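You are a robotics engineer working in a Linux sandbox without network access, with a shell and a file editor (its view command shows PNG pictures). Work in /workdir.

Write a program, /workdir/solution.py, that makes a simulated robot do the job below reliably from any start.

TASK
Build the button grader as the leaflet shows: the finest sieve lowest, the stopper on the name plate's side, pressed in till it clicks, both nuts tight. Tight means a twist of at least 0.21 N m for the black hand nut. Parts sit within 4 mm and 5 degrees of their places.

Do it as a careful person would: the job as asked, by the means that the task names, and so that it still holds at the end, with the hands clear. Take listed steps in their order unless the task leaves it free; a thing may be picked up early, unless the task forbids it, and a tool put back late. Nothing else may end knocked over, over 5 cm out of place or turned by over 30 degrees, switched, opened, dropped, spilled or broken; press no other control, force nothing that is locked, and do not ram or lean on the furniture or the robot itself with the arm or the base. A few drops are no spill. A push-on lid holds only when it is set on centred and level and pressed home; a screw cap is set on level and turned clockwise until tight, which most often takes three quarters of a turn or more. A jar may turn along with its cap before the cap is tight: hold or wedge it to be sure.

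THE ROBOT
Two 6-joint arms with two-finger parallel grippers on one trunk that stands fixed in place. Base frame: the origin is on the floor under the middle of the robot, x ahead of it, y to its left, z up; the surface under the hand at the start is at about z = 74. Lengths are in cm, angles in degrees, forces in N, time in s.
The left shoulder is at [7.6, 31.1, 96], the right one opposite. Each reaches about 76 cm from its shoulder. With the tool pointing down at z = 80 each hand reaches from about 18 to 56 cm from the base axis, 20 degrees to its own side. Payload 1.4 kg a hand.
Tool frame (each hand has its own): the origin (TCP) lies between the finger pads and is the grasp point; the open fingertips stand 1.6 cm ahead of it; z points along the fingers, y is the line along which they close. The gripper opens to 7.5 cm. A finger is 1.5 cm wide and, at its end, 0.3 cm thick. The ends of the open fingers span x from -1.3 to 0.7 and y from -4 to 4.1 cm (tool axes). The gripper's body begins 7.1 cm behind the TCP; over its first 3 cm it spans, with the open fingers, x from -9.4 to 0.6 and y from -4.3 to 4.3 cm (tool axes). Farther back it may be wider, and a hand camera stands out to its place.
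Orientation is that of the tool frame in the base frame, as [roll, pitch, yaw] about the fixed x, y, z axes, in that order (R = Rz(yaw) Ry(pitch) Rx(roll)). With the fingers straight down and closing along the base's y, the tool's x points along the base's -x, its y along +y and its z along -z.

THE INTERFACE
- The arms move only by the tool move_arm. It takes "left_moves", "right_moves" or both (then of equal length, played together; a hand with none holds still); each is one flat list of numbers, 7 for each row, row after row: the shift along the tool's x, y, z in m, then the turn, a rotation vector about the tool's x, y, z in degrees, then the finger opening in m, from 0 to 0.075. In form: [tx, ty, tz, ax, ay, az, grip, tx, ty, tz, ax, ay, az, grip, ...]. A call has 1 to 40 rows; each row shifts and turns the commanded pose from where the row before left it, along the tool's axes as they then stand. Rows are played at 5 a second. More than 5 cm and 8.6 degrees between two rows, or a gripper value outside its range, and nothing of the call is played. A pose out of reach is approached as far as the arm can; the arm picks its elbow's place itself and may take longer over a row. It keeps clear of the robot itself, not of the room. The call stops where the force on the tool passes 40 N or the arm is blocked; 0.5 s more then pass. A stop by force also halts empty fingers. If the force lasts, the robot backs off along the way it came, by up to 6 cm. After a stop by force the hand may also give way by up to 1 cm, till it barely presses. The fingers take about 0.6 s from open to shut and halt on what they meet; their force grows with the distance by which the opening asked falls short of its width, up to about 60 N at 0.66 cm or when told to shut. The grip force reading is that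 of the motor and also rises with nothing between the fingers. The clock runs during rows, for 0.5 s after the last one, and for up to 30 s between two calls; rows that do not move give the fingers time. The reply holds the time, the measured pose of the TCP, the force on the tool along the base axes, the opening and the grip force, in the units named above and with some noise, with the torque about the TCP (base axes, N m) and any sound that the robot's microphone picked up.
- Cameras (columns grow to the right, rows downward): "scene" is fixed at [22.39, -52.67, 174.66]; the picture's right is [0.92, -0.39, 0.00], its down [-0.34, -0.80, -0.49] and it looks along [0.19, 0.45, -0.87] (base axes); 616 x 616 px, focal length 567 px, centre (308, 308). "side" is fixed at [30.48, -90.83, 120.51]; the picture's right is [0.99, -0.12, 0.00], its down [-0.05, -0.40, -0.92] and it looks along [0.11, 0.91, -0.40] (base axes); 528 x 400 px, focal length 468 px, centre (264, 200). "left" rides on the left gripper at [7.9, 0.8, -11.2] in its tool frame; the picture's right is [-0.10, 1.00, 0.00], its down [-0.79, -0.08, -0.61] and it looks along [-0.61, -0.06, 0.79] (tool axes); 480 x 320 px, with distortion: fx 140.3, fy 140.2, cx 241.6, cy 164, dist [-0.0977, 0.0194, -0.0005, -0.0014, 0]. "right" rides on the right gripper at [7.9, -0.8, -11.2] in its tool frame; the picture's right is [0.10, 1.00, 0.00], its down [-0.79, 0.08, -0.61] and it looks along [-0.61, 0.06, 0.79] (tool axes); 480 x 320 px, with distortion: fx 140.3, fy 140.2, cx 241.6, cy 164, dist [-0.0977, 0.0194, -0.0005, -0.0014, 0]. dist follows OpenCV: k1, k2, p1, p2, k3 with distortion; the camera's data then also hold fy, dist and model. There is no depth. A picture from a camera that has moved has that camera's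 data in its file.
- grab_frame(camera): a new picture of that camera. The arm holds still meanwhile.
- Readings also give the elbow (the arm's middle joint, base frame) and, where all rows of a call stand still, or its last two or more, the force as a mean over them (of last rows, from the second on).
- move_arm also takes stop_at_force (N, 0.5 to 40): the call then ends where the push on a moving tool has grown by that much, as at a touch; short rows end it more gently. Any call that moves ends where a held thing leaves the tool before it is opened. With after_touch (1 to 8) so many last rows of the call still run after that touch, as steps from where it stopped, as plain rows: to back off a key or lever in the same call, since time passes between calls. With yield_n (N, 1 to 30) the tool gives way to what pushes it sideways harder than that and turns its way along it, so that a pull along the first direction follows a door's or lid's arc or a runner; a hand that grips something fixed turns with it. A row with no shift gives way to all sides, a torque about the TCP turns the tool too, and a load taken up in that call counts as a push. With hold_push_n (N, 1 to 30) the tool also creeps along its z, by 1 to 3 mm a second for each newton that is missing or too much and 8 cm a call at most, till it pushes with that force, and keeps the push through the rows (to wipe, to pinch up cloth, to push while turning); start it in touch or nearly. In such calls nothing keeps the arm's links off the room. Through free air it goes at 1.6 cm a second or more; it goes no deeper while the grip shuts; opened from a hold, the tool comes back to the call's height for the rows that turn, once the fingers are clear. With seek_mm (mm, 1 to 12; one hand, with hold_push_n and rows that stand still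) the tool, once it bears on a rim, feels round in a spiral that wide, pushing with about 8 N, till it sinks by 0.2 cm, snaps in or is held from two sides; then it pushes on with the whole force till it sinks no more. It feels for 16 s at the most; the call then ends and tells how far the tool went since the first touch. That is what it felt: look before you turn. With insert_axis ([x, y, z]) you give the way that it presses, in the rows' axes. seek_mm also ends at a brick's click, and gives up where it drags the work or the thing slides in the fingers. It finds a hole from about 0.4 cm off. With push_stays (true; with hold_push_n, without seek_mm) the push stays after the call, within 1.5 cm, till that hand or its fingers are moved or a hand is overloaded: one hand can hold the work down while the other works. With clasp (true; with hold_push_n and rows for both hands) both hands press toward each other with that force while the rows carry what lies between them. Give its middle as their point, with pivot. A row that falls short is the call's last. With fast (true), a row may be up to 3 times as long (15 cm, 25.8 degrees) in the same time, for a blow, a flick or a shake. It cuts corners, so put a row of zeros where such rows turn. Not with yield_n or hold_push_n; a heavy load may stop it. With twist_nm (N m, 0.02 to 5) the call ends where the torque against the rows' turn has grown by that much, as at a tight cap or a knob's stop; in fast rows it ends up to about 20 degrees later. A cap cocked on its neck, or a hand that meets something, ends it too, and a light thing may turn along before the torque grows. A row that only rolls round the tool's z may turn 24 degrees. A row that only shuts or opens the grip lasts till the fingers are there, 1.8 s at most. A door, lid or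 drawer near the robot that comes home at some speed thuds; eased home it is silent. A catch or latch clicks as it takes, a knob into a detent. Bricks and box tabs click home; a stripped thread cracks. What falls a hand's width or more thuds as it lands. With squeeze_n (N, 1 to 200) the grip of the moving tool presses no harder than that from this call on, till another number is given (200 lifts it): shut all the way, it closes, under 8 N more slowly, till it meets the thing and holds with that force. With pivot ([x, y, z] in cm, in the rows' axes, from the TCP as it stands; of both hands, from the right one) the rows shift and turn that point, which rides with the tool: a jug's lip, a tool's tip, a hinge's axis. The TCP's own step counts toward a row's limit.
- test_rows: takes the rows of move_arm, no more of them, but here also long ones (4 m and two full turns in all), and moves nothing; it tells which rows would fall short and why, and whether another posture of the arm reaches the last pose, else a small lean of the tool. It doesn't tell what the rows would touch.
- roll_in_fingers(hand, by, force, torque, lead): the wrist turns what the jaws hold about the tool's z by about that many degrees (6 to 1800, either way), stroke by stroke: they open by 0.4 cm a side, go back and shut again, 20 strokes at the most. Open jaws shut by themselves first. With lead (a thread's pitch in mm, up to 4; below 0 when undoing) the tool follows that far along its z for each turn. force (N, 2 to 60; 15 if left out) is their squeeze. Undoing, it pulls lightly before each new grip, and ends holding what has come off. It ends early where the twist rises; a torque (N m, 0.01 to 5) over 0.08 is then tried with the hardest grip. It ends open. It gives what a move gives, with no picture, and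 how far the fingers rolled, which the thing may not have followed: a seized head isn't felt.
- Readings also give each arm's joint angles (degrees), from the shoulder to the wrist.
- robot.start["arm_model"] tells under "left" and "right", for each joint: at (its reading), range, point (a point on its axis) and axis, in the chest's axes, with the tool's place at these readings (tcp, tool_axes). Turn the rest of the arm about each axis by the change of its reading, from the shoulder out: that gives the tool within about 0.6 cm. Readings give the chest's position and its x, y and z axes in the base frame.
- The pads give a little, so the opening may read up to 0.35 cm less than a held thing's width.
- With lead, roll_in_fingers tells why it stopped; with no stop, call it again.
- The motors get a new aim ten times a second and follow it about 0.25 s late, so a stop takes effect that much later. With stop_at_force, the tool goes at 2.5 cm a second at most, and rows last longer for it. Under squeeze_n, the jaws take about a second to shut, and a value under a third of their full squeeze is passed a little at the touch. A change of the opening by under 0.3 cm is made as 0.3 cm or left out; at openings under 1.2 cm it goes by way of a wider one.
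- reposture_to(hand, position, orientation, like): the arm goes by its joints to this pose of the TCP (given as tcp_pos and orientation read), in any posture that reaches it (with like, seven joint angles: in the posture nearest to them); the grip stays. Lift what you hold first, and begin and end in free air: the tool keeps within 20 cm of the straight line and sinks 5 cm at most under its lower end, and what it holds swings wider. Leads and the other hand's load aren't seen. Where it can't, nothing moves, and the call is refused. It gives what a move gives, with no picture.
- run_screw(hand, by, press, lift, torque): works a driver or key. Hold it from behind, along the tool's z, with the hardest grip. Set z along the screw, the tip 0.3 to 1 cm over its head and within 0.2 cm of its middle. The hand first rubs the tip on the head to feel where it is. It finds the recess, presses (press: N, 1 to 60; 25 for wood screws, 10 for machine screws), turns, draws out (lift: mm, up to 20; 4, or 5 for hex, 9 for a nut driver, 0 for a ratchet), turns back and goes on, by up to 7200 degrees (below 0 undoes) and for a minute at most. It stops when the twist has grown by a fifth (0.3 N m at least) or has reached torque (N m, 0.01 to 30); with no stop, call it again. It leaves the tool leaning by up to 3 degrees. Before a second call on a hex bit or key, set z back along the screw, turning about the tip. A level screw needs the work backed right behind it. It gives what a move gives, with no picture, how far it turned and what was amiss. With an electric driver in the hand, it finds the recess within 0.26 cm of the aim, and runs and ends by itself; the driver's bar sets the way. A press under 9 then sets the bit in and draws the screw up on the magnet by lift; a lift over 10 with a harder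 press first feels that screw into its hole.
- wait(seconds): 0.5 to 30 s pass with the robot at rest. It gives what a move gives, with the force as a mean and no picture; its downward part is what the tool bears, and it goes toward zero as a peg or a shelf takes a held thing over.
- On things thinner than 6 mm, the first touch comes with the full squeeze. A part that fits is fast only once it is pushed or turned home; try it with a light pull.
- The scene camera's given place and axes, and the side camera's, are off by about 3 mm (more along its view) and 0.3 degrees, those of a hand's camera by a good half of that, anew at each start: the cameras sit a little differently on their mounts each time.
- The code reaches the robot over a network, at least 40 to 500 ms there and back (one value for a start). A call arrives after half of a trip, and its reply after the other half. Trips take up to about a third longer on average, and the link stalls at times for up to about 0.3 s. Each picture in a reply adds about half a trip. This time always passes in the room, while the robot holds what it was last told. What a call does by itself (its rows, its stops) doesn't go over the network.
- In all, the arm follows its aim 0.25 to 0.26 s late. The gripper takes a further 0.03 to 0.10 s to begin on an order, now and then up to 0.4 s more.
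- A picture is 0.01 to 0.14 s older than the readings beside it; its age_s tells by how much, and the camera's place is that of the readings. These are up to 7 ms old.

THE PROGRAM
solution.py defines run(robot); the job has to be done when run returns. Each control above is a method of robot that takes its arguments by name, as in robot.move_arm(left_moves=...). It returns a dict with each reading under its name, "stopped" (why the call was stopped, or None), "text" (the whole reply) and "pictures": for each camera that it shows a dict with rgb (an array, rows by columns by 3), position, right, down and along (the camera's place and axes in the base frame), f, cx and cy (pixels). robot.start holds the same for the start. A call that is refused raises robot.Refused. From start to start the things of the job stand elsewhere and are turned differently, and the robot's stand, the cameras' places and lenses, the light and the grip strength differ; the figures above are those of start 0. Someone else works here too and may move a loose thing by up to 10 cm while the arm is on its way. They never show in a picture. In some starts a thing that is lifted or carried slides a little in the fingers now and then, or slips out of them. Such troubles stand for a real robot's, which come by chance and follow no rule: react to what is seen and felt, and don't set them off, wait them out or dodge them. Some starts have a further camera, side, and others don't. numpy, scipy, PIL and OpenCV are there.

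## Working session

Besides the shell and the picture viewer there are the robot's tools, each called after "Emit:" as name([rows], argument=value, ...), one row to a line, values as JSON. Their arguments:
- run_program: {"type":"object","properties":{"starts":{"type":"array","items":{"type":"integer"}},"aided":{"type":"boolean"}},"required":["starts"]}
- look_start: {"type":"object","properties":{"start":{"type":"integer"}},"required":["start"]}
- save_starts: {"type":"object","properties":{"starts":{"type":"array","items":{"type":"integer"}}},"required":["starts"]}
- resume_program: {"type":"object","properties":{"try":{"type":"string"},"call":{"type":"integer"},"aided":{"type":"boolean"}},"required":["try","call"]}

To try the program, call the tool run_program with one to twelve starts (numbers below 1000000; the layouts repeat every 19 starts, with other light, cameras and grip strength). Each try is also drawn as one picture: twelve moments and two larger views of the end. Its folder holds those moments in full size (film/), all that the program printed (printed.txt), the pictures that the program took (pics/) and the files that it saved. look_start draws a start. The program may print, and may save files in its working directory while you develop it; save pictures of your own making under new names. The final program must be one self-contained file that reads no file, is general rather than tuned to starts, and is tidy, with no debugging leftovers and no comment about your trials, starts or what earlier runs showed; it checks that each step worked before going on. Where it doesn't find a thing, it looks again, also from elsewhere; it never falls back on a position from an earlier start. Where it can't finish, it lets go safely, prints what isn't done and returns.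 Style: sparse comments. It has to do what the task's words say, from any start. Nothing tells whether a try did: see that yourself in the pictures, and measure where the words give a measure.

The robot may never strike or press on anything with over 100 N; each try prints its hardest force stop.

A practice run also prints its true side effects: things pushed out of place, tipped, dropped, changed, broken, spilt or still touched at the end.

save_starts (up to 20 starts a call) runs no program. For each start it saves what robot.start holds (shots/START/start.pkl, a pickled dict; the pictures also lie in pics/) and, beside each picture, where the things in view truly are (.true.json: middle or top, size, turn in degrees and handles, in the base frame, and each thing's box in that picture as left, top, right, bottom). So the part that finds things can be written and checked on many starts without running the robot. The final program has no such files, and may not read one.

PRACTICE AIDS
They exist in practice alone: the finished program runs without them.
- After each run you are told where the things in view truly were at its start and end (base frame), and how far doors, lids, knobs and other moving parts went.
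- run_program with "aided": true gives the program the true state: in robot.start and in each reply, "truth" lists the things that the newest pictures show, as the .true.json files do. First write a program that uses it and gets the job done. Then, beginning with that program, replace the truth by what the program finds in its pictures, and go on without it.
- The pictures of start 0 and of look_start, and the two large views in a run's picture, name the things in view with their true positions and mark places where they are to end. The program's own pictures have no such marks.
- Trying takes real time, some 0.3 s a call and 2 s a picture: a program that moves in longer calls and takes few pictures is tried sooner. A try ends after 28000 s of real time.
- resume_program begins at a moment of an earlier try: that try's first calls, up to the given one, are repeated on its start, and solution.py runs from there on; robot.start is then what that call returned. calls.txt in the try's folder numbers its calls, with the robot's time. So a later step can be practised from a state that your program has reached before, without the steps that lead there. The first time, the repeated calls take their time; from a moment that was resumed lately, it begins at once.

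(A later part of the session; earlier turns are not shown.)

```bash
cd /workdir; diff -r my/src_057 src
```

```text
diff -r my/src_057/f_arm.py src/f_arm.py
139c139
<         rows = [[0] * 6 + [self.grip]] * 2 * (self.grip != self.last_grip)
---
>         rows = [[0] * 6 + [self.grip]] * (0 if self.grip == self.last_grip else 2)
diff -r my/src_057/g_world.py src/g_world.py
88c88
<         own = self.judge(thing.kind, thing.W, views, still)
---
>         own = self.judge(thing.kind, thing.W, views, still, on_side(thing.W))
113,114c113,114
<         """The best fit for a thing that was lost, and may have come to rest there or on other things near by."""
<         still, places, random = self.standing, [lost] + more, np.random.default_rng(len(views))
---
>         """The best fit for a thing that was lost, and may have come to rest on its side or on other things."""
>         still, places, random = self.standing, [lost], np.random.default_rng(len(views))
116c116,118
<             places += tumbled(sharpest(views, flat(*lost[:2, 3], TABLE)), kind, still, self.table, lost[:3, 3])
---
>             places += more + tumbled(sharpest(views, flat(*lost[:2, 3], TABLE)), kind, still, self.table, lost[:3, 3])
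>         else:
>             places += [laid_over(kind, W, yaw) for W in more for yaw in range(0, 360, 45)]
138,140c140,141
<                 large = SHAPES[kind].radius > 3
<                 free = self.free_fit(kind, views, self.lost[kind], [fit.thing.W for fit in fits[:2] if large])
<                 fits = [free] if large else fits + [free]
---
>                 free = self.free_fit(kind, views, self.lost[kind], [fit.thing.W for fit in fits[:2]])
>                 fits = [free] if SHAPES[kind].radius > 3 else sorted(fits + [free], key=lambda fit: -fit.merit)
167a169,177
> 
> 
> def on_side(W):
>     return W[2, 3] < TABLE + 2.5 and 55 < lean_of(W) < 125
> 
> 
> def laid_over(kind, W, yaw):
>     shape = SHAPES[kind]
>     return flat(*W[:2, 3], TABLE + shape.high[1], yaw) @ pose(R=rot((90, 0, 0))) @ pose(-shape.middle)
diff -r my/src_057/h_plan.py src/h_plan.py
52a53,60
> def side_grasps(kind):
>     """Ways to hold a small part or the bar while it lies with its y axis up."""
>     _, radius, top = SHAPES[kind].high
>     width, headings, shifts, tip = (top, (0, 180), (-2, 0, 2), 0) if kind == "bar" else (2 * radius, (90, -90), (0,), -0.7)
>     return [Grasp(pose(R=rot((-90, 0, 0))) @ hold(s, 0.6 - top, tip, heading, tilt), tilt, width + 2, width, 0.1 * s * s)
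>             for s in shifts for heading in headings for tilt in range(-30, 56, 10)]
> 
> 
diff -r my/src_057/j_parts.py src/j_parts.py
151c151
<             if not seen(support) or height and on_table(thing.W) and world.has_rival(thing):
---
>             if not seen(support) or height and (on_table(thing.W) or on_side(thing.W)) and world.has_rival(thing):
217a218,242
> 
>     def set_upright(self, thing):
>         """Takes a part that lies on its side, and sets it down turned so far that it falls onto its foot."""
>         things, lean = self.others(thing), 40 if thing.kind == "bar" else 22
>         upward = flat(0, 0, 0, np.degrees(np.arctan2(-thing.W[2, 0], thing.W[2, 1])))
>         options = [grasp._replace(T=upward @ grasp.T) for grasp in side_grasps(thing.kind)]
>         leaning = pose(thing.shape.high[1] * np.sin(np.radians(lean)) * UP, rot((lean, 0, 0))) @ inv(upward)
>         spots = np.reshape(self.spots(thing, things, 40), (-1, 4, 4)) @ leaning
>         best = (np.inf, None, None, None)
>         for arm, grasp in itertools.product(self.arms.values(), options):
>             planner, T = Planner(self.world, arm, things, False), thing.W @ grasp.T[None]
>             cost = grasp.cost + planner.pose_costs(grasp.opening, T, over(T, HOVER))[0]
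>             if cost < best[0] and len(spots):
>                 costs = cost + planner.pose_costs(grasp.width + 0.5, raised(spots, 0.3) @ grasp.T, raised(spots, 3) @ grasp.T)
>                 best = min(best, (costs.min(), arm, grasp, spots[costs.argmin()]), key=lambda entry: entry[0])
>         cost, arm, grasp, W = best
>         if not arm:
>             raise Trouble(f"found no way to set the {thing.kind} upright")
>         self.pick(thing, Move(cost, arm, grasp, grasp))
>         self.travel(arm, raised(W, 3) @ inv(thing.T))
>         self.check_hold(arm, "scene")
>         self.reach(arm, raised(W, 0.2) @ inv(thing.T), 0.25)
>         self.let_go(arm, None)
>         self.slide(arm, arm.hand.W @ pose((0, 0, -3)))
>         self.lose(thing, "lay on its side and was turned back")
diff -r my/src_057/l_job.py src/l_job.py
253a254,255
>             if thing.kind == kind and kind not in NESTING and on_side(thing.W):
>                 self.set_upright(thing)
```

```bash
cd /workdir; cat src/a_head.py src/b_kin.py src/c_model.py src/d_vision.py
```

```text
"""Builds the button grader: pan, five sieves, lid, stopper, cross bar, buffers and nuts."""
import collections
import contextlib
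import copy
import functools
import itertools
import re

import cv2
import numpy as np
from scipy import fft
from scipy.sparse.csgraph import dijkstra
from scipy.spatial import ConvexHull
from scipy.spatial.transform import Rotation

TABLE = 74.0
UP = np.array([0.0, 0.0, 1.0])
HANDS = ("left", "right")


class Trouble(Exception):
    """A step did not work out."""


class NoWay(Trouble):
    """No clear path was found."""


# ---------------------------------------------------------------- poses (cm, degrees)

def rot(vector):
    return cv2.Rodrigues(np.radians(np.asarray(vector, float)))[0]


def rotvec(R):
    return Rotation.from_matrix(R).as_rotvec(degrees=True)


def pose(p=(0, 0, 0), R=None):
    T = np.eye(4)
    T[:3, 3] = p
    if R is not None:
        T[:3, :3] = R
    return T


def flat(x, y, z, yaw=0.0):
    return pose((x, y, z), rot((0, 0, yaw)))


def inv(T):
    return pose(-T[:3, :3].T @ T[:3, 3], T[:3, :3].T)


def apply(T, P):
    return np.asarray(P, float) @ T[:3, :3].T + T[:3, 3]


def twist(x):
    return pose(x[:3], rot(x[3:]))


def untwist(T):
    return np.r_[T[:3, 3], rotvec(T[:3, :3])]


def shifted(T, d):
    return pose(d) @ T


def raised(T, height):
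    return shifted(T, (0, 0, height))


def yaw_of(T):
    return np.degrees(np.arctan2(T[1, 0], T[0, 0]))


def lean_of(T):
    return np.degrees(np.arccos(np.clip(T[2, 2], -1, 1)))


def wrap(angle, period=360.0):
    return (angle + period / 2) % period - period / 2


def norm(v):
    return np.linalg.norm(v, axis=-1)


def unit(v):
    return v / np.maximum(norm(v), 1e-9)[..., None]


def tool_poses(c):
    """From x, y, z, heading, tilt and side lean: fingers down, the camera behind them, tips swung forward by tilt."""
    c = np.asarray(c, float)
    T = np.zeros(c.shape[:-1] + (4, 4)) + np.eye(4)
    R = Rotation.from_euler("ZYX", (c[..., 3:] * (1, -1, 1)).reshape(-1, 3), degrees=True).as_matrix()
    T[..., :3, :3], T[..., :3, 3] = R.reshape(c.shape[:-1] + (3, 3)) * (-1, 1, -1), c[..., :3]
    return T


def coordinates(T):
    angles = Rotation.from_matrix(T[..., :3, :3].reshape(-1, 3, 3) * (-1, 1, -1)).as_euler("ZYX", degrees=True)
    return np.concatenate([T[..., :3, 3], angles.reshape(T.shape[:-2] + (3,)) * (1, -1, 1)], -1)


# ---------------------------------------------------------------- arm geometry

LINKS = ((0, 0, 0), (2, 0, 0), (0, 0, 26.4), (24.5, 0, 6), (7.4, 0, 0), (0, 0, 0))
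AXES = (2, 1, 1, 1, 2, 0)
FLANGE = pose((16.63, 0, -4.4), np.array([[0, 0, 1.0], [0, 1, 0], [-1, 0, 0]]))
LOWEST = np.array([-100, -60, 30, -86, -80, -116.0])
HIGHEST = np.array([100, 105, 165, 86, 80, 116.0])
MASSES = ((1, (0, 0, 13), 1.2), (2, (12, 0, 5), 1.0), (3, (4, 0, 2), 0.45), (4, (2, 0, 0), 0.4), (5, (8, 0, -0.5), 0.7))


def link_frames(q):
    """Frames of the six links and the tool, from the shoulder, for any array of joint angles."""
    a = np.radians(q - np.array([0, 0, 90, 0, 0, 0]))
    T, frames = np.eye(4), []
    for j, (offset, axis) in enumerate(zip(LINKS, AXES)):
        M = np.zeros(a.shape[:-1] + (4, 4)) + pose(offset)
        u, v = (axis + 1) % 3, (axis + 2) % 3
        M[..., u, u] = M[..., v, v] = np.cos(a[..., j])
        M[..., v, u] = np.sin(a[..., j])
        M[..., u, v] = -M[..., v, u]
        T = T @ M
        frames.append(T)
    return frames + [T @ FLANGE]


def joint_angles(T):
    """Inverse of link_frames; a pose out of reach gives a straight elbow."""
    F = T @ inv(FLANGE)
    w = F[..., :3, 3]
    turn = np.arctan2(w[..., 1], w[..., 0])
    c, s = np.cos(turn)[..., None], np.sin(turn)[..., None]
    out, across, up = c * F[..., 0, :3] + s * F[..., 1, :3], c * F[..., 1, :3] - s * F[..., 0, :3], F[..., 2, :3]
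    pitch = np.arctan2(-up[..., 0], out[..., 0])
    r = norm(w[..., :2]) - 2 - 7.4 * np.cos(pitch)
    h = w[..., 2] + 7.4 * np.sin(pitch)
    upper, fore = 26.4, np.hypot(24.5, 6)
    bend = np.arccos(np.clip((r * r + h * h - upper ** 2 - fore ** 2) / (2 * upper * fore), -1, 1))
    shoulder = np.arctan2(r, h) - np.arctan2(fore * np.sin(bend), upper + fore * np.cos(bend))
    elbow = bend + np.arctan2(6, 24.5)
    return np.degrees(np.stack([turn, shoulder, elbow, pitch + np.pi / 2 - shoulder - elbow,
                                np.arcsin(np.clip(across[..., 0], -1, 1)),
                                np.arctan2(-across[..., 2], across[..., 1])], -1))


def gravity_torques(q):
    frames = link_frames(q)
    torque = np.zeros(q.shape)
    for link, centre, mass in MASSES:
        P = frames[link][..., :3, :] @ np.r_[centre, 1]
        for j in range(1, min(link, 4) + 1):
            lever, axis = P - frames[j][..., :3, 3], frames[j][..., :3, AXES[j]]
            torque[..., j] += 0.0981 * mass * (lever[..., 0] * axis[..., 1] - lever[..., 1] * axis[..., 0])
    return torque


# ---------------------------------------------------------------- shapes of the things

# Lightness, redness and blueness against the table's: of a top face, then of a side face.
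PAINTS = dict(
    table=(0, 0, 0, 0, 0, 0), white=(0.18, -0.08, 0.25, -0.26, -0.05, 0.17),
    red=(-0.52, 0.72, -0.32, -1.05, 0.9, -0.5), yellow=(-0.13, 0.09, -0.85, -0.92, 0.17, -1.4),
    green=(-0.51, -0.55, 0.09, -1.05, -0.66, 0.03), blue=(-0.46, -0.36, 1.05, -1.06, -0.47, 1.25),
    black=(-0.85, -0.06, 0.24, -1.4, -0.04, 0.17), mesh=(-0.3, -0.07, 0.23, -0.6, -0.04, 0.1),
    floor=(-0.4, -0.1, 0.29, -0.6, -0.05, 0.15), walnut=(-0.7, 0.25, -0.24, -1.12, 0.26, -0.38),
    pine=(-0.17, 0.12, -0.29, -0.5, 0.13, -0.33), handle=(-0.63, 0.3, -0.4, -1.2, 0.34, -0.6),
    frame=(-0.25, -0.06, 0.27, -0.7, 0.03, 0.1), rod=(-0.3, -0.05, 0.17, -0.48, 0.04, -0.02),
    bar=(0.1, -0.1, 0.32, -0.29, -0.02, 0.08), hole=(-0.7, -0.03, 0.1, -0.7, -0.03, 0.1),
    rubber=(-0.25, -0.09, 0.29, -0.68, -0.03, 0.1), orange=(-0.39, 0.64, -0.7, -0.97, 0.7, -0.95),
    brass=(-0.3, 0.08, -0.55, -0.7, 0.15, -0.8), plate=(-0.3, 0.02, -0.03, -0.3, 0.02, -0.03),
    nut=(-0.85, -0.04, 0.13, -1.3, -0.02, 0.08), robot=(-1.0, -0.05, 0.2, -1.2, -0.05, 0.2))
PAINT = {name: k for k, name in enumerate(PAINTS)}
TOP_TONE, SIDE_TONE = np.split(np.array(list(PAINTS.values())), 2, 1)
SHINY = np.isin(list(PAINTS), ("mesh", "frame", "rod", "bar", "hole", "brass", "plate"))
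TONE_SPREAD = np.c_[0.27 + 0.15 * SHINY, (0.05, 0.07) + 0.25 * np.abs(TOP_TONE[:, 1:]) + (0.03, 0.1) * np.abs(TOP_TONE[:, :1])]
TONE_SPREAD[PAINT["nut"]] = (0.42, 0.1, 0.25)

TRAYS = ("white", "red", "yellow", "green", "blue", "black")
NESTING = TRAYS + ("lid",)
KIT = dict(dict.fromkeys(TRAYS[1:] + ("base", "white", "lid", "bar", "stopper"), 1), nut=2, buffer=2)
ROD_X, ROD_SHOULDER, ROD_TOP = 9.2, 21.5, 24.7
PITCH, DECK, HOLE_Y = 2.5, 3.2, -3.0


def box(x, y, heights, paint, at=(0, 0)):
    return np.array([[-x, -y], [x, -y], [x, y], [-x, y]], float) + at, heights, paint


def disc(r, heights, paint, at=(0, 0)):
    a = np.arange(24) * np.pi / 12
    return np.c_[np.cos(a), np.sin(a)] * r * 1.005 + at, heights, paint


def walls(heights, paint):
    return [box(5.69, 0.4, heights, paint, (0, s * 5.29)) for s in (1, -1)] + \
           [box(0.4, 5.69, heights, paint, (s * 5.29, 0)) for s in (1, -1)]


def slab(xs, ys, zs):
    return list(itertools.product(xs, ys, zs))


class Shape:
    """Convex solids for casting rays, and points along their edges."""

    def __init__(self, prisms=(), hulls=()):
        self.solids, corners, edges = [], [], []
        for outline, (low, high), paint in prisms:
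            following = np.roll(outline, -1, 0)
            along = unit(following - outline)
            normal = np.c_[along[:, 1], -along[:, 0], 0 * along[:, 0]]
            offsets = np.r_[(normal[:, :2] * outline).sum(1), high, -low]
            self.solids.append((np.vstack([normal, UP, -UP]), offsets, PAINT[paint]))
            for j, (a, b) in enumerate(zip(outline, following)):
                corners += [(*a, low), (*a, high)]
                edges.append((np.r_[a, high], np.r_[b, high], normal[j], UP))
                if high - low > 0.05:
                    edges.append((np.r_[a, low], np.r_[b, low], normal[j], -UP))
                    edges.append((np.r_[a, low], np.r_[a, high], normal[j], normal[j - 1]))
        for points in hulls:
            planes = np.unique(ConvexHull(points).equations.round(4), axis=0)
            self.solids.append((planes[:, :3], -planes[:, 3], PAINT["robot"]))
            corners += list(points)
        rows = []
        for a, b, one, other in edges:
            count = int(np.ceil(norm(b - a) / 0.3))
            rows += [np.r_[a + (b - a) * (j + 0.5) / count, (b - a) / count, one, other] for j in range(count)]
        self.points, self.steps, self.face_a, self.face_b = np.split(np.reshape(rows, (-1, 12)), 4, 1)
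        self.rank = np.arange(len(rows)) * 0.618034 % 1
        self.low, self.high = np.min(corners, 0), np.max(corners, 0)
        self.middle = (self.low + self.high) / 2
        self.radius = norm(corners - self.middle).max()


def make_shapes():
    rods = [disc(r, heights, paint, (s * ROD_X, 0)) for s in (1, -1) for r, heights, paint in (
        (1.03, (DECK, 3.67), "frame"), (0.68, (DECK, ROD_SHOULDER), "rod"), (0.38, (ROD_SHOULDER, ROD_TOP), "rod"))]
    parts = {kind: walls((0.5, 3.0), kind) + [box(4.89, 4.89, (0, 0.85), "floor" if kind == "white" else "mesh")]
             for kind in TRAYS}
    parts.update(
        base=[box(11.47, 6.97, (0.35, DECK), "walnut"), box(5.55, 0.01, (0.76, 2.77), "plate", (0, -6.98))]
        + walls((DECK, 3.8), "frame") + rods,
        lid=[box(5.7, 5.7, (0.5, 1.35), "pine"), box(2.95, 1.04, (1.35, 3.0), "handle"),
             disc(1.2, (1.35, 1.36), "hole", (0, HOLE_Y))],
        bar=[box(10.79, 1.09, (0, 1.2), "bar")] + [disc(0.45, (1.2, 1.21), "hole", (s * ROD_X, 0)) for s in (1, -1)],
        buffer=[disc(1.08, (0, 1.0), "rubber"), disc(0.45, (1.0, 1.01), "hole")],
        nut=[disc(1.46, (0.6, 1.6), "nut"), disc(0.78, (1.6, 1.61), "brass"), disc(0.38, (1.6, 1.62), "nut")],
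        stopper=[disc(1.48, (0.8, 2.02), "orange"), disc(1.07, (0, 0.8), "orange")])
    return {kind: Shape(prisms) for kind, prisms in parts.items()}


SHAPES = make_shapes()

# Upright blocks that stand for the things as obstacles: x, half length, half width, rounding, bottom, top.
BLOCKS = dict({kind: [(0, 5.7, 5.7, 0, 0, 3.0)] for kind in TRAYS},
              base=[(0, 11.5, 7, 0, 0, 3.8)] + [(s * ROD_X, 0, 0, r, 0, top) for s in (1, -1)
                                                for r, top in ((0.7, ROD_SHOULDER), (0.4, ROD_TOP))],
              lid=[(0, 5.7, 5.7, 0, 0, 1.4), (0, 3, 1.05, 0, 0, 3.1)], bar=[(0, 10.8, 1.1, 0, 0, 1.2)],
              handle=[(0, 3, 1.05, 0, 0, 3.1)],
              buffer=[(0, 0, 0, 1.1, 0, 1.0)], nut=[(0, 0, 0, 1.5, 0, 1.6)], stopper=[(0, 0, 0, 1.5, 0, 2.2)])


@functools.lru_cache(None)
def gripper_shape(width):
    finger = ((0.8, -0.1, 1.7), (-1.4, -0.1, 1.7), (0.8, 0.4, 1.7), (-1.4, 0.4, 1.7), (0.9, -0.1, -7), (0.9, 2.4, -7),
              (0.9, 2.2, -5.2), (-9.4, -0.1, -5), (-9.4, 1.5, -5), (-9.4, -0.1, -7), (-9.4, 2, -7))
    return Shape(hulls=[[(x, s * (width / 2 + y), z) for x, y, z in finger] for s in (1, -1)]
                 + [slab((0.9, -9.4), (-4.6, 4.6), (-6.2, -10)), slab((-1.2, -7.6), (-3.2, 3.2), (-10, -25))])


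# The upper arm, the forearm and the wrist, as they hide things from a camera.
LIMBS = (Shape(hulls=[slab((-3.5, 3.5), (-4, 4), (0, 26))]),
         Shape(hulls=[slab((-4, 6), (-4.8, 4.8), (-4, 8)), slab((6, 28), (-3.5, 3.5), (2.5, 9.5))]),
         Shape(hulls=[slab((0, 11), (-3.5, 3.5), (-3, 9))]))


class Body:
    """A frame that hangs on another one, or on the room."""
    size = 6

    def __init__(self, T=None, parent=None, kind=None, shape=None):
        self.T = np.eye(4) if T is None else T
        self.parent, self.kind, self.shape = parent, kind, SHAPES.get(kind, shape)

    @property
    def W(self):
        return self.T if self.parent is None else self.parent.W @ self.T

    def chain(self):
        return [self] + (self.parent.chain() if self.parent else [])

    def motion(self):
        """Velocity at the room's origin and spin (radians) for a unit of each unknown."""
        W = self.W
        axes, spins = W[:3, :3].T, np.radians(W[:3, :3].T)
        return np.block([[axes, 0 * axes], [np.cross(W[:3, 3], spins), spins]]).T

    def nudge(self, x):
        self.T = self.T @ twist(x)


class Linkage(Body):
    """The joints of an arm: they stand off their readings and sag under weight."""
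    size = 12

    def __init__(self, shoulder):
        super().__init__(parent=shoulder)
        self.error, self.q = np.r_[np.zeros(6), 0, 0.045, 0.048, 0.2, 0.93, 0], None

    def true_angles(self, q):
        return q + self.error[:6] + self.error[6:] * gravity_torques(q)

    def read_angles(self, true):
        return true - self.error[:6] - self.error[6:] * gravity_torques(true - self.error[:6])

    def set(self, q):
        self.q = q
        self.frames = link_frames(self.true_angles(q))
        self.T = self.frames[-1]

    def motion(self):
        frames = self.parent.W @ np.array(self.frames[:6])
        spins = np.radians(frames[np.arange(6), :3, AXES])
        joints = np.c_[np.cross(frames[:, :3, 3], spins), spins].T
        return np.c_[joints, joints * gravity_torques(self.q)]

    def nudge(self, x):
        self.error = self.error + x
        self.set(self.q)


# ---------------------------------------------------------------- fitting shapes to pictures

OPPONENT = np.array([[1 / 3, 1 / 3, 1 / 3], [1.2, -1.2, 0], [-0.75, -0.75, 1.5]])


def tones(rgb):
    """Lightness, redness and blueness, in which a change of light is only a shift."""
    return np.log(np.maximum(rgb, 0) + 12.0) @ OPPONENT.T


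def shade(paint, slope):
    return SIDE_TONE[paint] + (TOP_TONE - SIDE_TONE)[paint] * np.clip(slope, 0, 1)[..., None]


def likeness(tone, paint, slope=1.0):
    return np.exp(-0.5 * (((tone - shade(paint, np.asarray(slope))) / TONE_SPREAD[paint]) ** 2).sum(-1))


def camera_pose(picture):
    u, _, vt = np.linalg.svd(np.c_[picture["right"], picture["down"], picture["along"]])
    return pose(picture["position"], u @ vt)


class View:
    def __init__(self, picture, camera):
        self.camera, self.light, self.robot = camera, np.zeros(3), []
        self.rgb = np.asarray(picture["rgb"], np.float32)
        self.focal = np.array([picture["f"], picture.get("fy", picture["f"])])
        self.centre = np.array([picture["cx"], picture["cy"]]) - 0.5
        self.dist = np.asarray(picture.get("dist", np.zeros(5)), float)

    def lens(self, Q):
        x = np.clip(Q[..., :2] / np.maximum(Q[..., 2:], 1e-3), -9, 9)
        a, b, k = x[..., :1], x[..., 1:], self.dist
        r = a * a + b * b
        skew = np.concatenate([2 * k[2] * a * b + k[3] * (r + 2 * a * a), k[2] * (r + 2 * b * b) + 2 * k[3] * a * b], -1)
        return (x * (1 + k[0] * r + k[1] * r * r + k[4] * r ** 3) + skew) * self.focal + self.centre

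    def project(self, P):
        return self.lens(apply(inv(self.camera.W), P))

    def inside(self, uv):
        return ((uv > 3) & (uv < np.array(self.rgb.shape[1::-1]) - 4)).all(-1)

    def pixels(self, uv):
        uv = uv.astype(np.float32)
        return cv2.remap(self.rgb, uv[..., 0], uv[..., 1], cv2.INTER_CUBIC, borderMode=cv2.BORDER_REPLICATE)

    def sample(self, P):
        """The tones at a grid of points in the room, and which of them lie in the picture."""
        Q = apply(inv(self.camera.W), P)
        uv = self.lens(Q)
        return tones(self.pixels(uv)) - self.light, self.inside(uv) & (Q[..., 2] > 1.5)

    def rays(self, step):
        """A point on the line of sight of every so many pixels."""
        uv = grid(np.arange(0.0, self.rgb.shape[0], step), np.arange(0.0, self.rgb.shape[1], step), 0)[..., 1::-1]
        x = cv2.undistortPoints(((uv - self.centre) / self.focal).reshape(-1, 1, 2), np.eye(3), self.dist)[:, 0]
        return apply(self.camera.W, np.c_[x, np.ones(len(x))]).reshape(*uv.shape[:2], 3)

    def expect(self, P, scene):
        """Distance, paint and slope of what the picture should show in the direction of each point."""
        eye = self.camera.W[:3, 3]
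        return [x.reshape(P.shape[:-1]) for x in cast(eye, unit(P.reshape(-1, 3) - eye), scene + self.robot)]

    def bare_table(self, P, scene):
        return self.expect(P, scene)[1] == PAINT["table"]

    def measure_light(self, scene):
        self.light = np.zeros(3)
        P = grid(np.arange(33.0, 63), np.arange(-48.0, 56), TABLE)
        tone, shown = self.sample(P)
        tone = tone[shown & self.bare_table(P, scene)]
        self.light = np.median(tone, 0) if len(tone) > 30 else np.median(tones(self.rgb[:100]), (0, 1))

    def prefers(self, scene, other, body):
        """By how much the colours round a body agree better with one scene than with another, and on how many pixels."""
        eye, middle, s = self.camera.W[:3, 3], apply(body.W, body.shape.middle), np.linspace(-1, 1, 60)
        P = middle + grid(s, s, 0) @ np.linalg.svd((middle - eye)[None])[2][::-1] * body.shape.radius
        tone, shown = self.sample(P)
        (_, paint, slope), (_, paint2, slope2) = self.expect(P[shown], scene), self.expect(P[shown], other)
        gain = (likeness(tone[shown], paint, slope) - likeness(tone[shown], paint2, slope2))[paint != paint2]
        area = (self.focal[0] * body.shape.radius / 30 / norm(middle - eye)) ** 2
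        return np.array([gain.sum(), len(gain)]) * area


def grid(xs, ys, z):
    return np.stack(np.broadcast_arrays(xs[:, None], ys[None], float(z)), -1)


def cast(eye, rays, scene):
    """Distance, paint and upward slope of the face that each ray meets first."""
    depth = np.where(rays[:, 2] < -1e-3, (TABLE - eye[2]) / np.minimum(rays[:, 2], -1e-3), 1e4)
    paint, slope = np.zeros(len(rays), int), np.ones(len(rays))
    for body in scene:
        W, shape = body.W, body.shape
        origin, local = apply(inv(W), eye), rays @ W[:3, :3]
        middle = shape.middle - origin
        near = np.flatnonzero(middle @ middle - (local @ middle) ** 2 < shape.radius ** 2)
        for normals, offsets, own in shape.solids if len(near) else ():
            rate = local[near] @ normals.T + 1e-12
            crossing = (offsets - normals @ origin) / rate
            entries = np.where(rate < 0, crossing, -1e9)
            entry = entries.max(1)
            hit = (entry > 0) & (entry < depth[near]) & (entry < np.where(rate > 0, crossing, 1e9).min(1))
            k = near[hit]
            depth[k], paint[k], slope[k] = entry[hit], own, normals[entries[hit].argmax(1)] @ W[2, :3]
    return depth, paint, slope


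class Edges:
    """Points on the edges of bodies that a view should show, and the like edges near them in its picture."""

    def __init__(self, view, bodies, scene, reach):
        self.view, self.bodies = view, bodies
        lens = view.camera.W
        eye, found = lens[:3, 3], []
        for k, body in enumerate(bodies):
            shape, W = body.shape, body.W
            sight = apply(inv(W), eye) - shape.points
            a, b = (sight * shape.face_a).sum(1) > 0, (sight * shape.face_b).sum(1) > 0
            chosen = np.flatnonzero((a != b) | (a & b & ((shape.face_a * shape.face_b).sum(1) < 0.5)))
            local, step = shape.points[chosen], shape.steps[chosen] @ W[:3, :3].T
            P = apply(W, local)
            uv = view.project(P)
            run = view.project(P + 0.1 * step) - uv
            keep = view.inside(uv) & ((P - eye) @ lens[:3, 2] > 1.5) & (shape.rank[chosen] < norm(run) * 4)
            found.append(np.c_[np.full(len(P), k), local, P, step, uv, unit(run)[:, ::-1] * (-1, 1)][keep])
        owner, local, P, step, uv, across = np.split(np.vstack(found), (1, 4, 7, 10, 12), 1)
        side = unit(np.cross(P - eye, step))
        scale = ((view.project(P + 0.01 * side) - uv) * across).sum(1) / 0.01 + 1e-9
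        half = 0.5 * side / scale[:, None]
        depth, paint, slope = view.expect(np.array([P - half, P + half]), scene)
        expected = shade(paint, slope)
        contrast, rod = expected[1] - expected[0], (paint == PAINT["rod"]).sum(0) == 1
        keep = (depth.min(0) > norm(P - eye) - 0.25 - 3 / np.abs(scale)) & ((norm(contrast) > 0.12) | rod) \
            & (paint != PAINT["robot"]).all(0)
        self.owner, self.local, self.uv, self.across = owner[keep, 0].astype(int), local[keep], uv[keep], across[keep]
        self.match = np.zeros(keep.sum())
        if keep.any():
            self.search(contrast[keep], paint[:, keep], rod[keep], reach)

    def search(self, contrast, paint, rod, reach):
        s = np.arange(-reach - 2, reach + 2.01, 0.5)
        across = self.across[:, None]
        line, along = self.uv[:, None] + s[:, None] * across, across[..., ::-1] * (1, -1)
        profile = sum(self.view.pixels(line + k * along) for k in (-0.8, 0, 0.8)) / 3
        steep, tone, s = norm(profile[:, 4:-2] - profile[:, 2:-4]), tones(profile), s[4:-4]
        weight = np.where(SHINY[paint].any(0)[:, None, None], (0.3, 1, 1), 1.0)
        seen, wanted = (tone[:, 7:-1] - tone[:, 1:-7]) * weight, contrast[:, None] * weight
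        agreement = (unit(seen) * unit(wanted)).sum(-1)
        in_shadow = np.where((paint[0] == paint[1])[:, None], -0.7 * agreement, -1)
        like = np.clip((np.maximum(agreement, in_shadow) - 0.35) / 0.45, 0, 1) \
            * np.clip((norm(seen) / (norm(wanted) + 1e-6) - 0.12) / 0.33, 0, 1)
        before, here, after = steep[:, :-2], steep[:, 1:-1], steep[:, 2:]
        quality = np.where(rod[:, None], 0.6, like) * np.clip((here - 3) / 12, 0, 1) * ((here > before) & (here >= after))
        offset = s + 0.25 * np.clip((before - after) / np.minimum(before - 2 * here + after, -1e-6), -1, 1)
        best = np.argsort(-quality * (1 - 0.3 * np.abs(s) / reach), 1)[:, :3]
        self.offset, self.quality = np.take_along_axis(offset, best, 1), np.take_along_axis(quality, best, 1)

    def equations(self, spread):
        """For each body: normal equations for its motion against the camera."""
        if not len(self.owner):
            return
        W = np.array([body.W for body in self.bodies])[self.owner]
        P = np.einsum("nij,nj->ni", W[:, :3, :3], self.local) + W[:, :3, 3]
        uv = self.view.project(P[:, None] + 0.01 * np.eye(4)[:, 1:])
        x = ((uv - self.uv[:, None]) * self.across[:, None]).sum(-1)
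        gradient, error = (x[:, 1:] - x[:, :1]) / 0.01, x[:, :1] - self.offset
        belief = self.quality * np.exp(-0.5 * (error / spread) ** 2)
        weight = self.quality * belief / (belief.sum(1, keepdims=True) + 0.25) / (1.6 * spread) ** 2
        self.match = (np.minimum(2 * self.quality, 1) * np.exp(-0.5 * error ** 2)).max(1)
        rows = np.c_[gradient, np.cross(P, gradient)]
        for k in np.unique(self.owner):
            own = self.owner == k
            yield self.bodies[k], rows[own].T @ (rows * weight.sum(1)[:, None])[own], rows[own].T @ (weight * error).sum(1)[own]

    def support(self, body):
        """How many edge points of the body should show, and how many of them do."""
        own = self.owner == self.bodies.index(body)
        return np.array([own.sum(), self.match[own].sum()])


class Belief:
    """A Kalman filter over the places of all things and the errors of arms and cameras."""

    def __init__(self):
        self.slots, self.cov = {}, np.zeros((0, 0))

    def reset(self, body, sigma):
        if body not in self.slots:
            self.slots[body] = slice(len(self.cov), len(self.cov) + body.size)
            self.cov = np.pad(self.cov, (0, body.size))
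        self.loosen(body, sigma, 0.0)

    def loosen(self, body, sigma, keep=1.0, about=None):
        """Adds doubt along and about the body's axes, or those of another body."""
        k, ways = self.slots[body], np.diag(sigma)
        if about:
            ways = np.linalg.solve(body.motion(), about.motion()) @ ways
        self.cov[k] *= keep
        self.cov[:, k] *= keep
        self.cov[k, k] += ways @ ways.T

    def coupling(self, body, other, motions):
        J = np.zeros((6, len(self.cov)))
        for sign, chain in ((1, body.chain()), (-1, other.chain() if other else ())):
            for link in chain:
                if link in self.slots:
                    if link not in motions:
                        motions[link] = link.motion()
                    J[:, self.slots[link]] += sign * motions[link]
        return J

    def doubt(self, body, other=None):
        """Standard deviations of a body's pose against another, in its own axes."""
        J = np.linalg.solve(body.motion(), self.coupling(body, other, {}))
        return np.sqrt(np.abs(np.diag(J @ self.cov @ J.T)))

    def shift(self, x):
        for body, k in self.slots.items():
            if np.abs(x[k]).max() > 1e-9:
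                body.nudge(x[k])

    def fit(self, views, bodies, scene, reaches):
        """Moves everything till the edges of the bodies lie on those in the pictures; returns their support."""
        n = len(self.cov)
        moved, eye, slack = np.zeros(n), np.eye(n), np.diag(np.square([0.015] * 3 + [0.1] * 3))
        for reach in reaches:
            edges = [Edges(view, bodies, scene, reach) for view in views]
            for spread in np.geomspace(0.7 * reach, max(0.2 * reach, 0.5), 4):
                H, g, motions = np.zeros((n, n)), np.zeros(n), {}
                for seen in edges:
                    for body, A, b in seen.equations(spread):
                        J = self.coupling(body, seen.view.camera, motions)
                        wanted, got = seen.support(body)
                        trust = 1.0 if reach > reaches[-1] else np.clip(got / wanted / 0.2 - 1, 0, 1)
                        soften = trust * np.linalg.inv(np.eye(6) + A @ motions[body] @ slack @ motions[body].T)
                        H, g = H + J.T @ soften @ A @ J, g + J.T @ soften @ b
                total = self.cov @ np.linalg.solve(eye + H @ self.cov, H @ moved - g)
                self.shift(total - moved)
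                moved = total
        cov = np.linalg.solve(eye + self.cov @ H, self.cov)
        self.cov, self.edges = (cov + cov.T) / 2, edges
        return {body: sum(seen.support(body) for seen in edges) for body in bodies}
```

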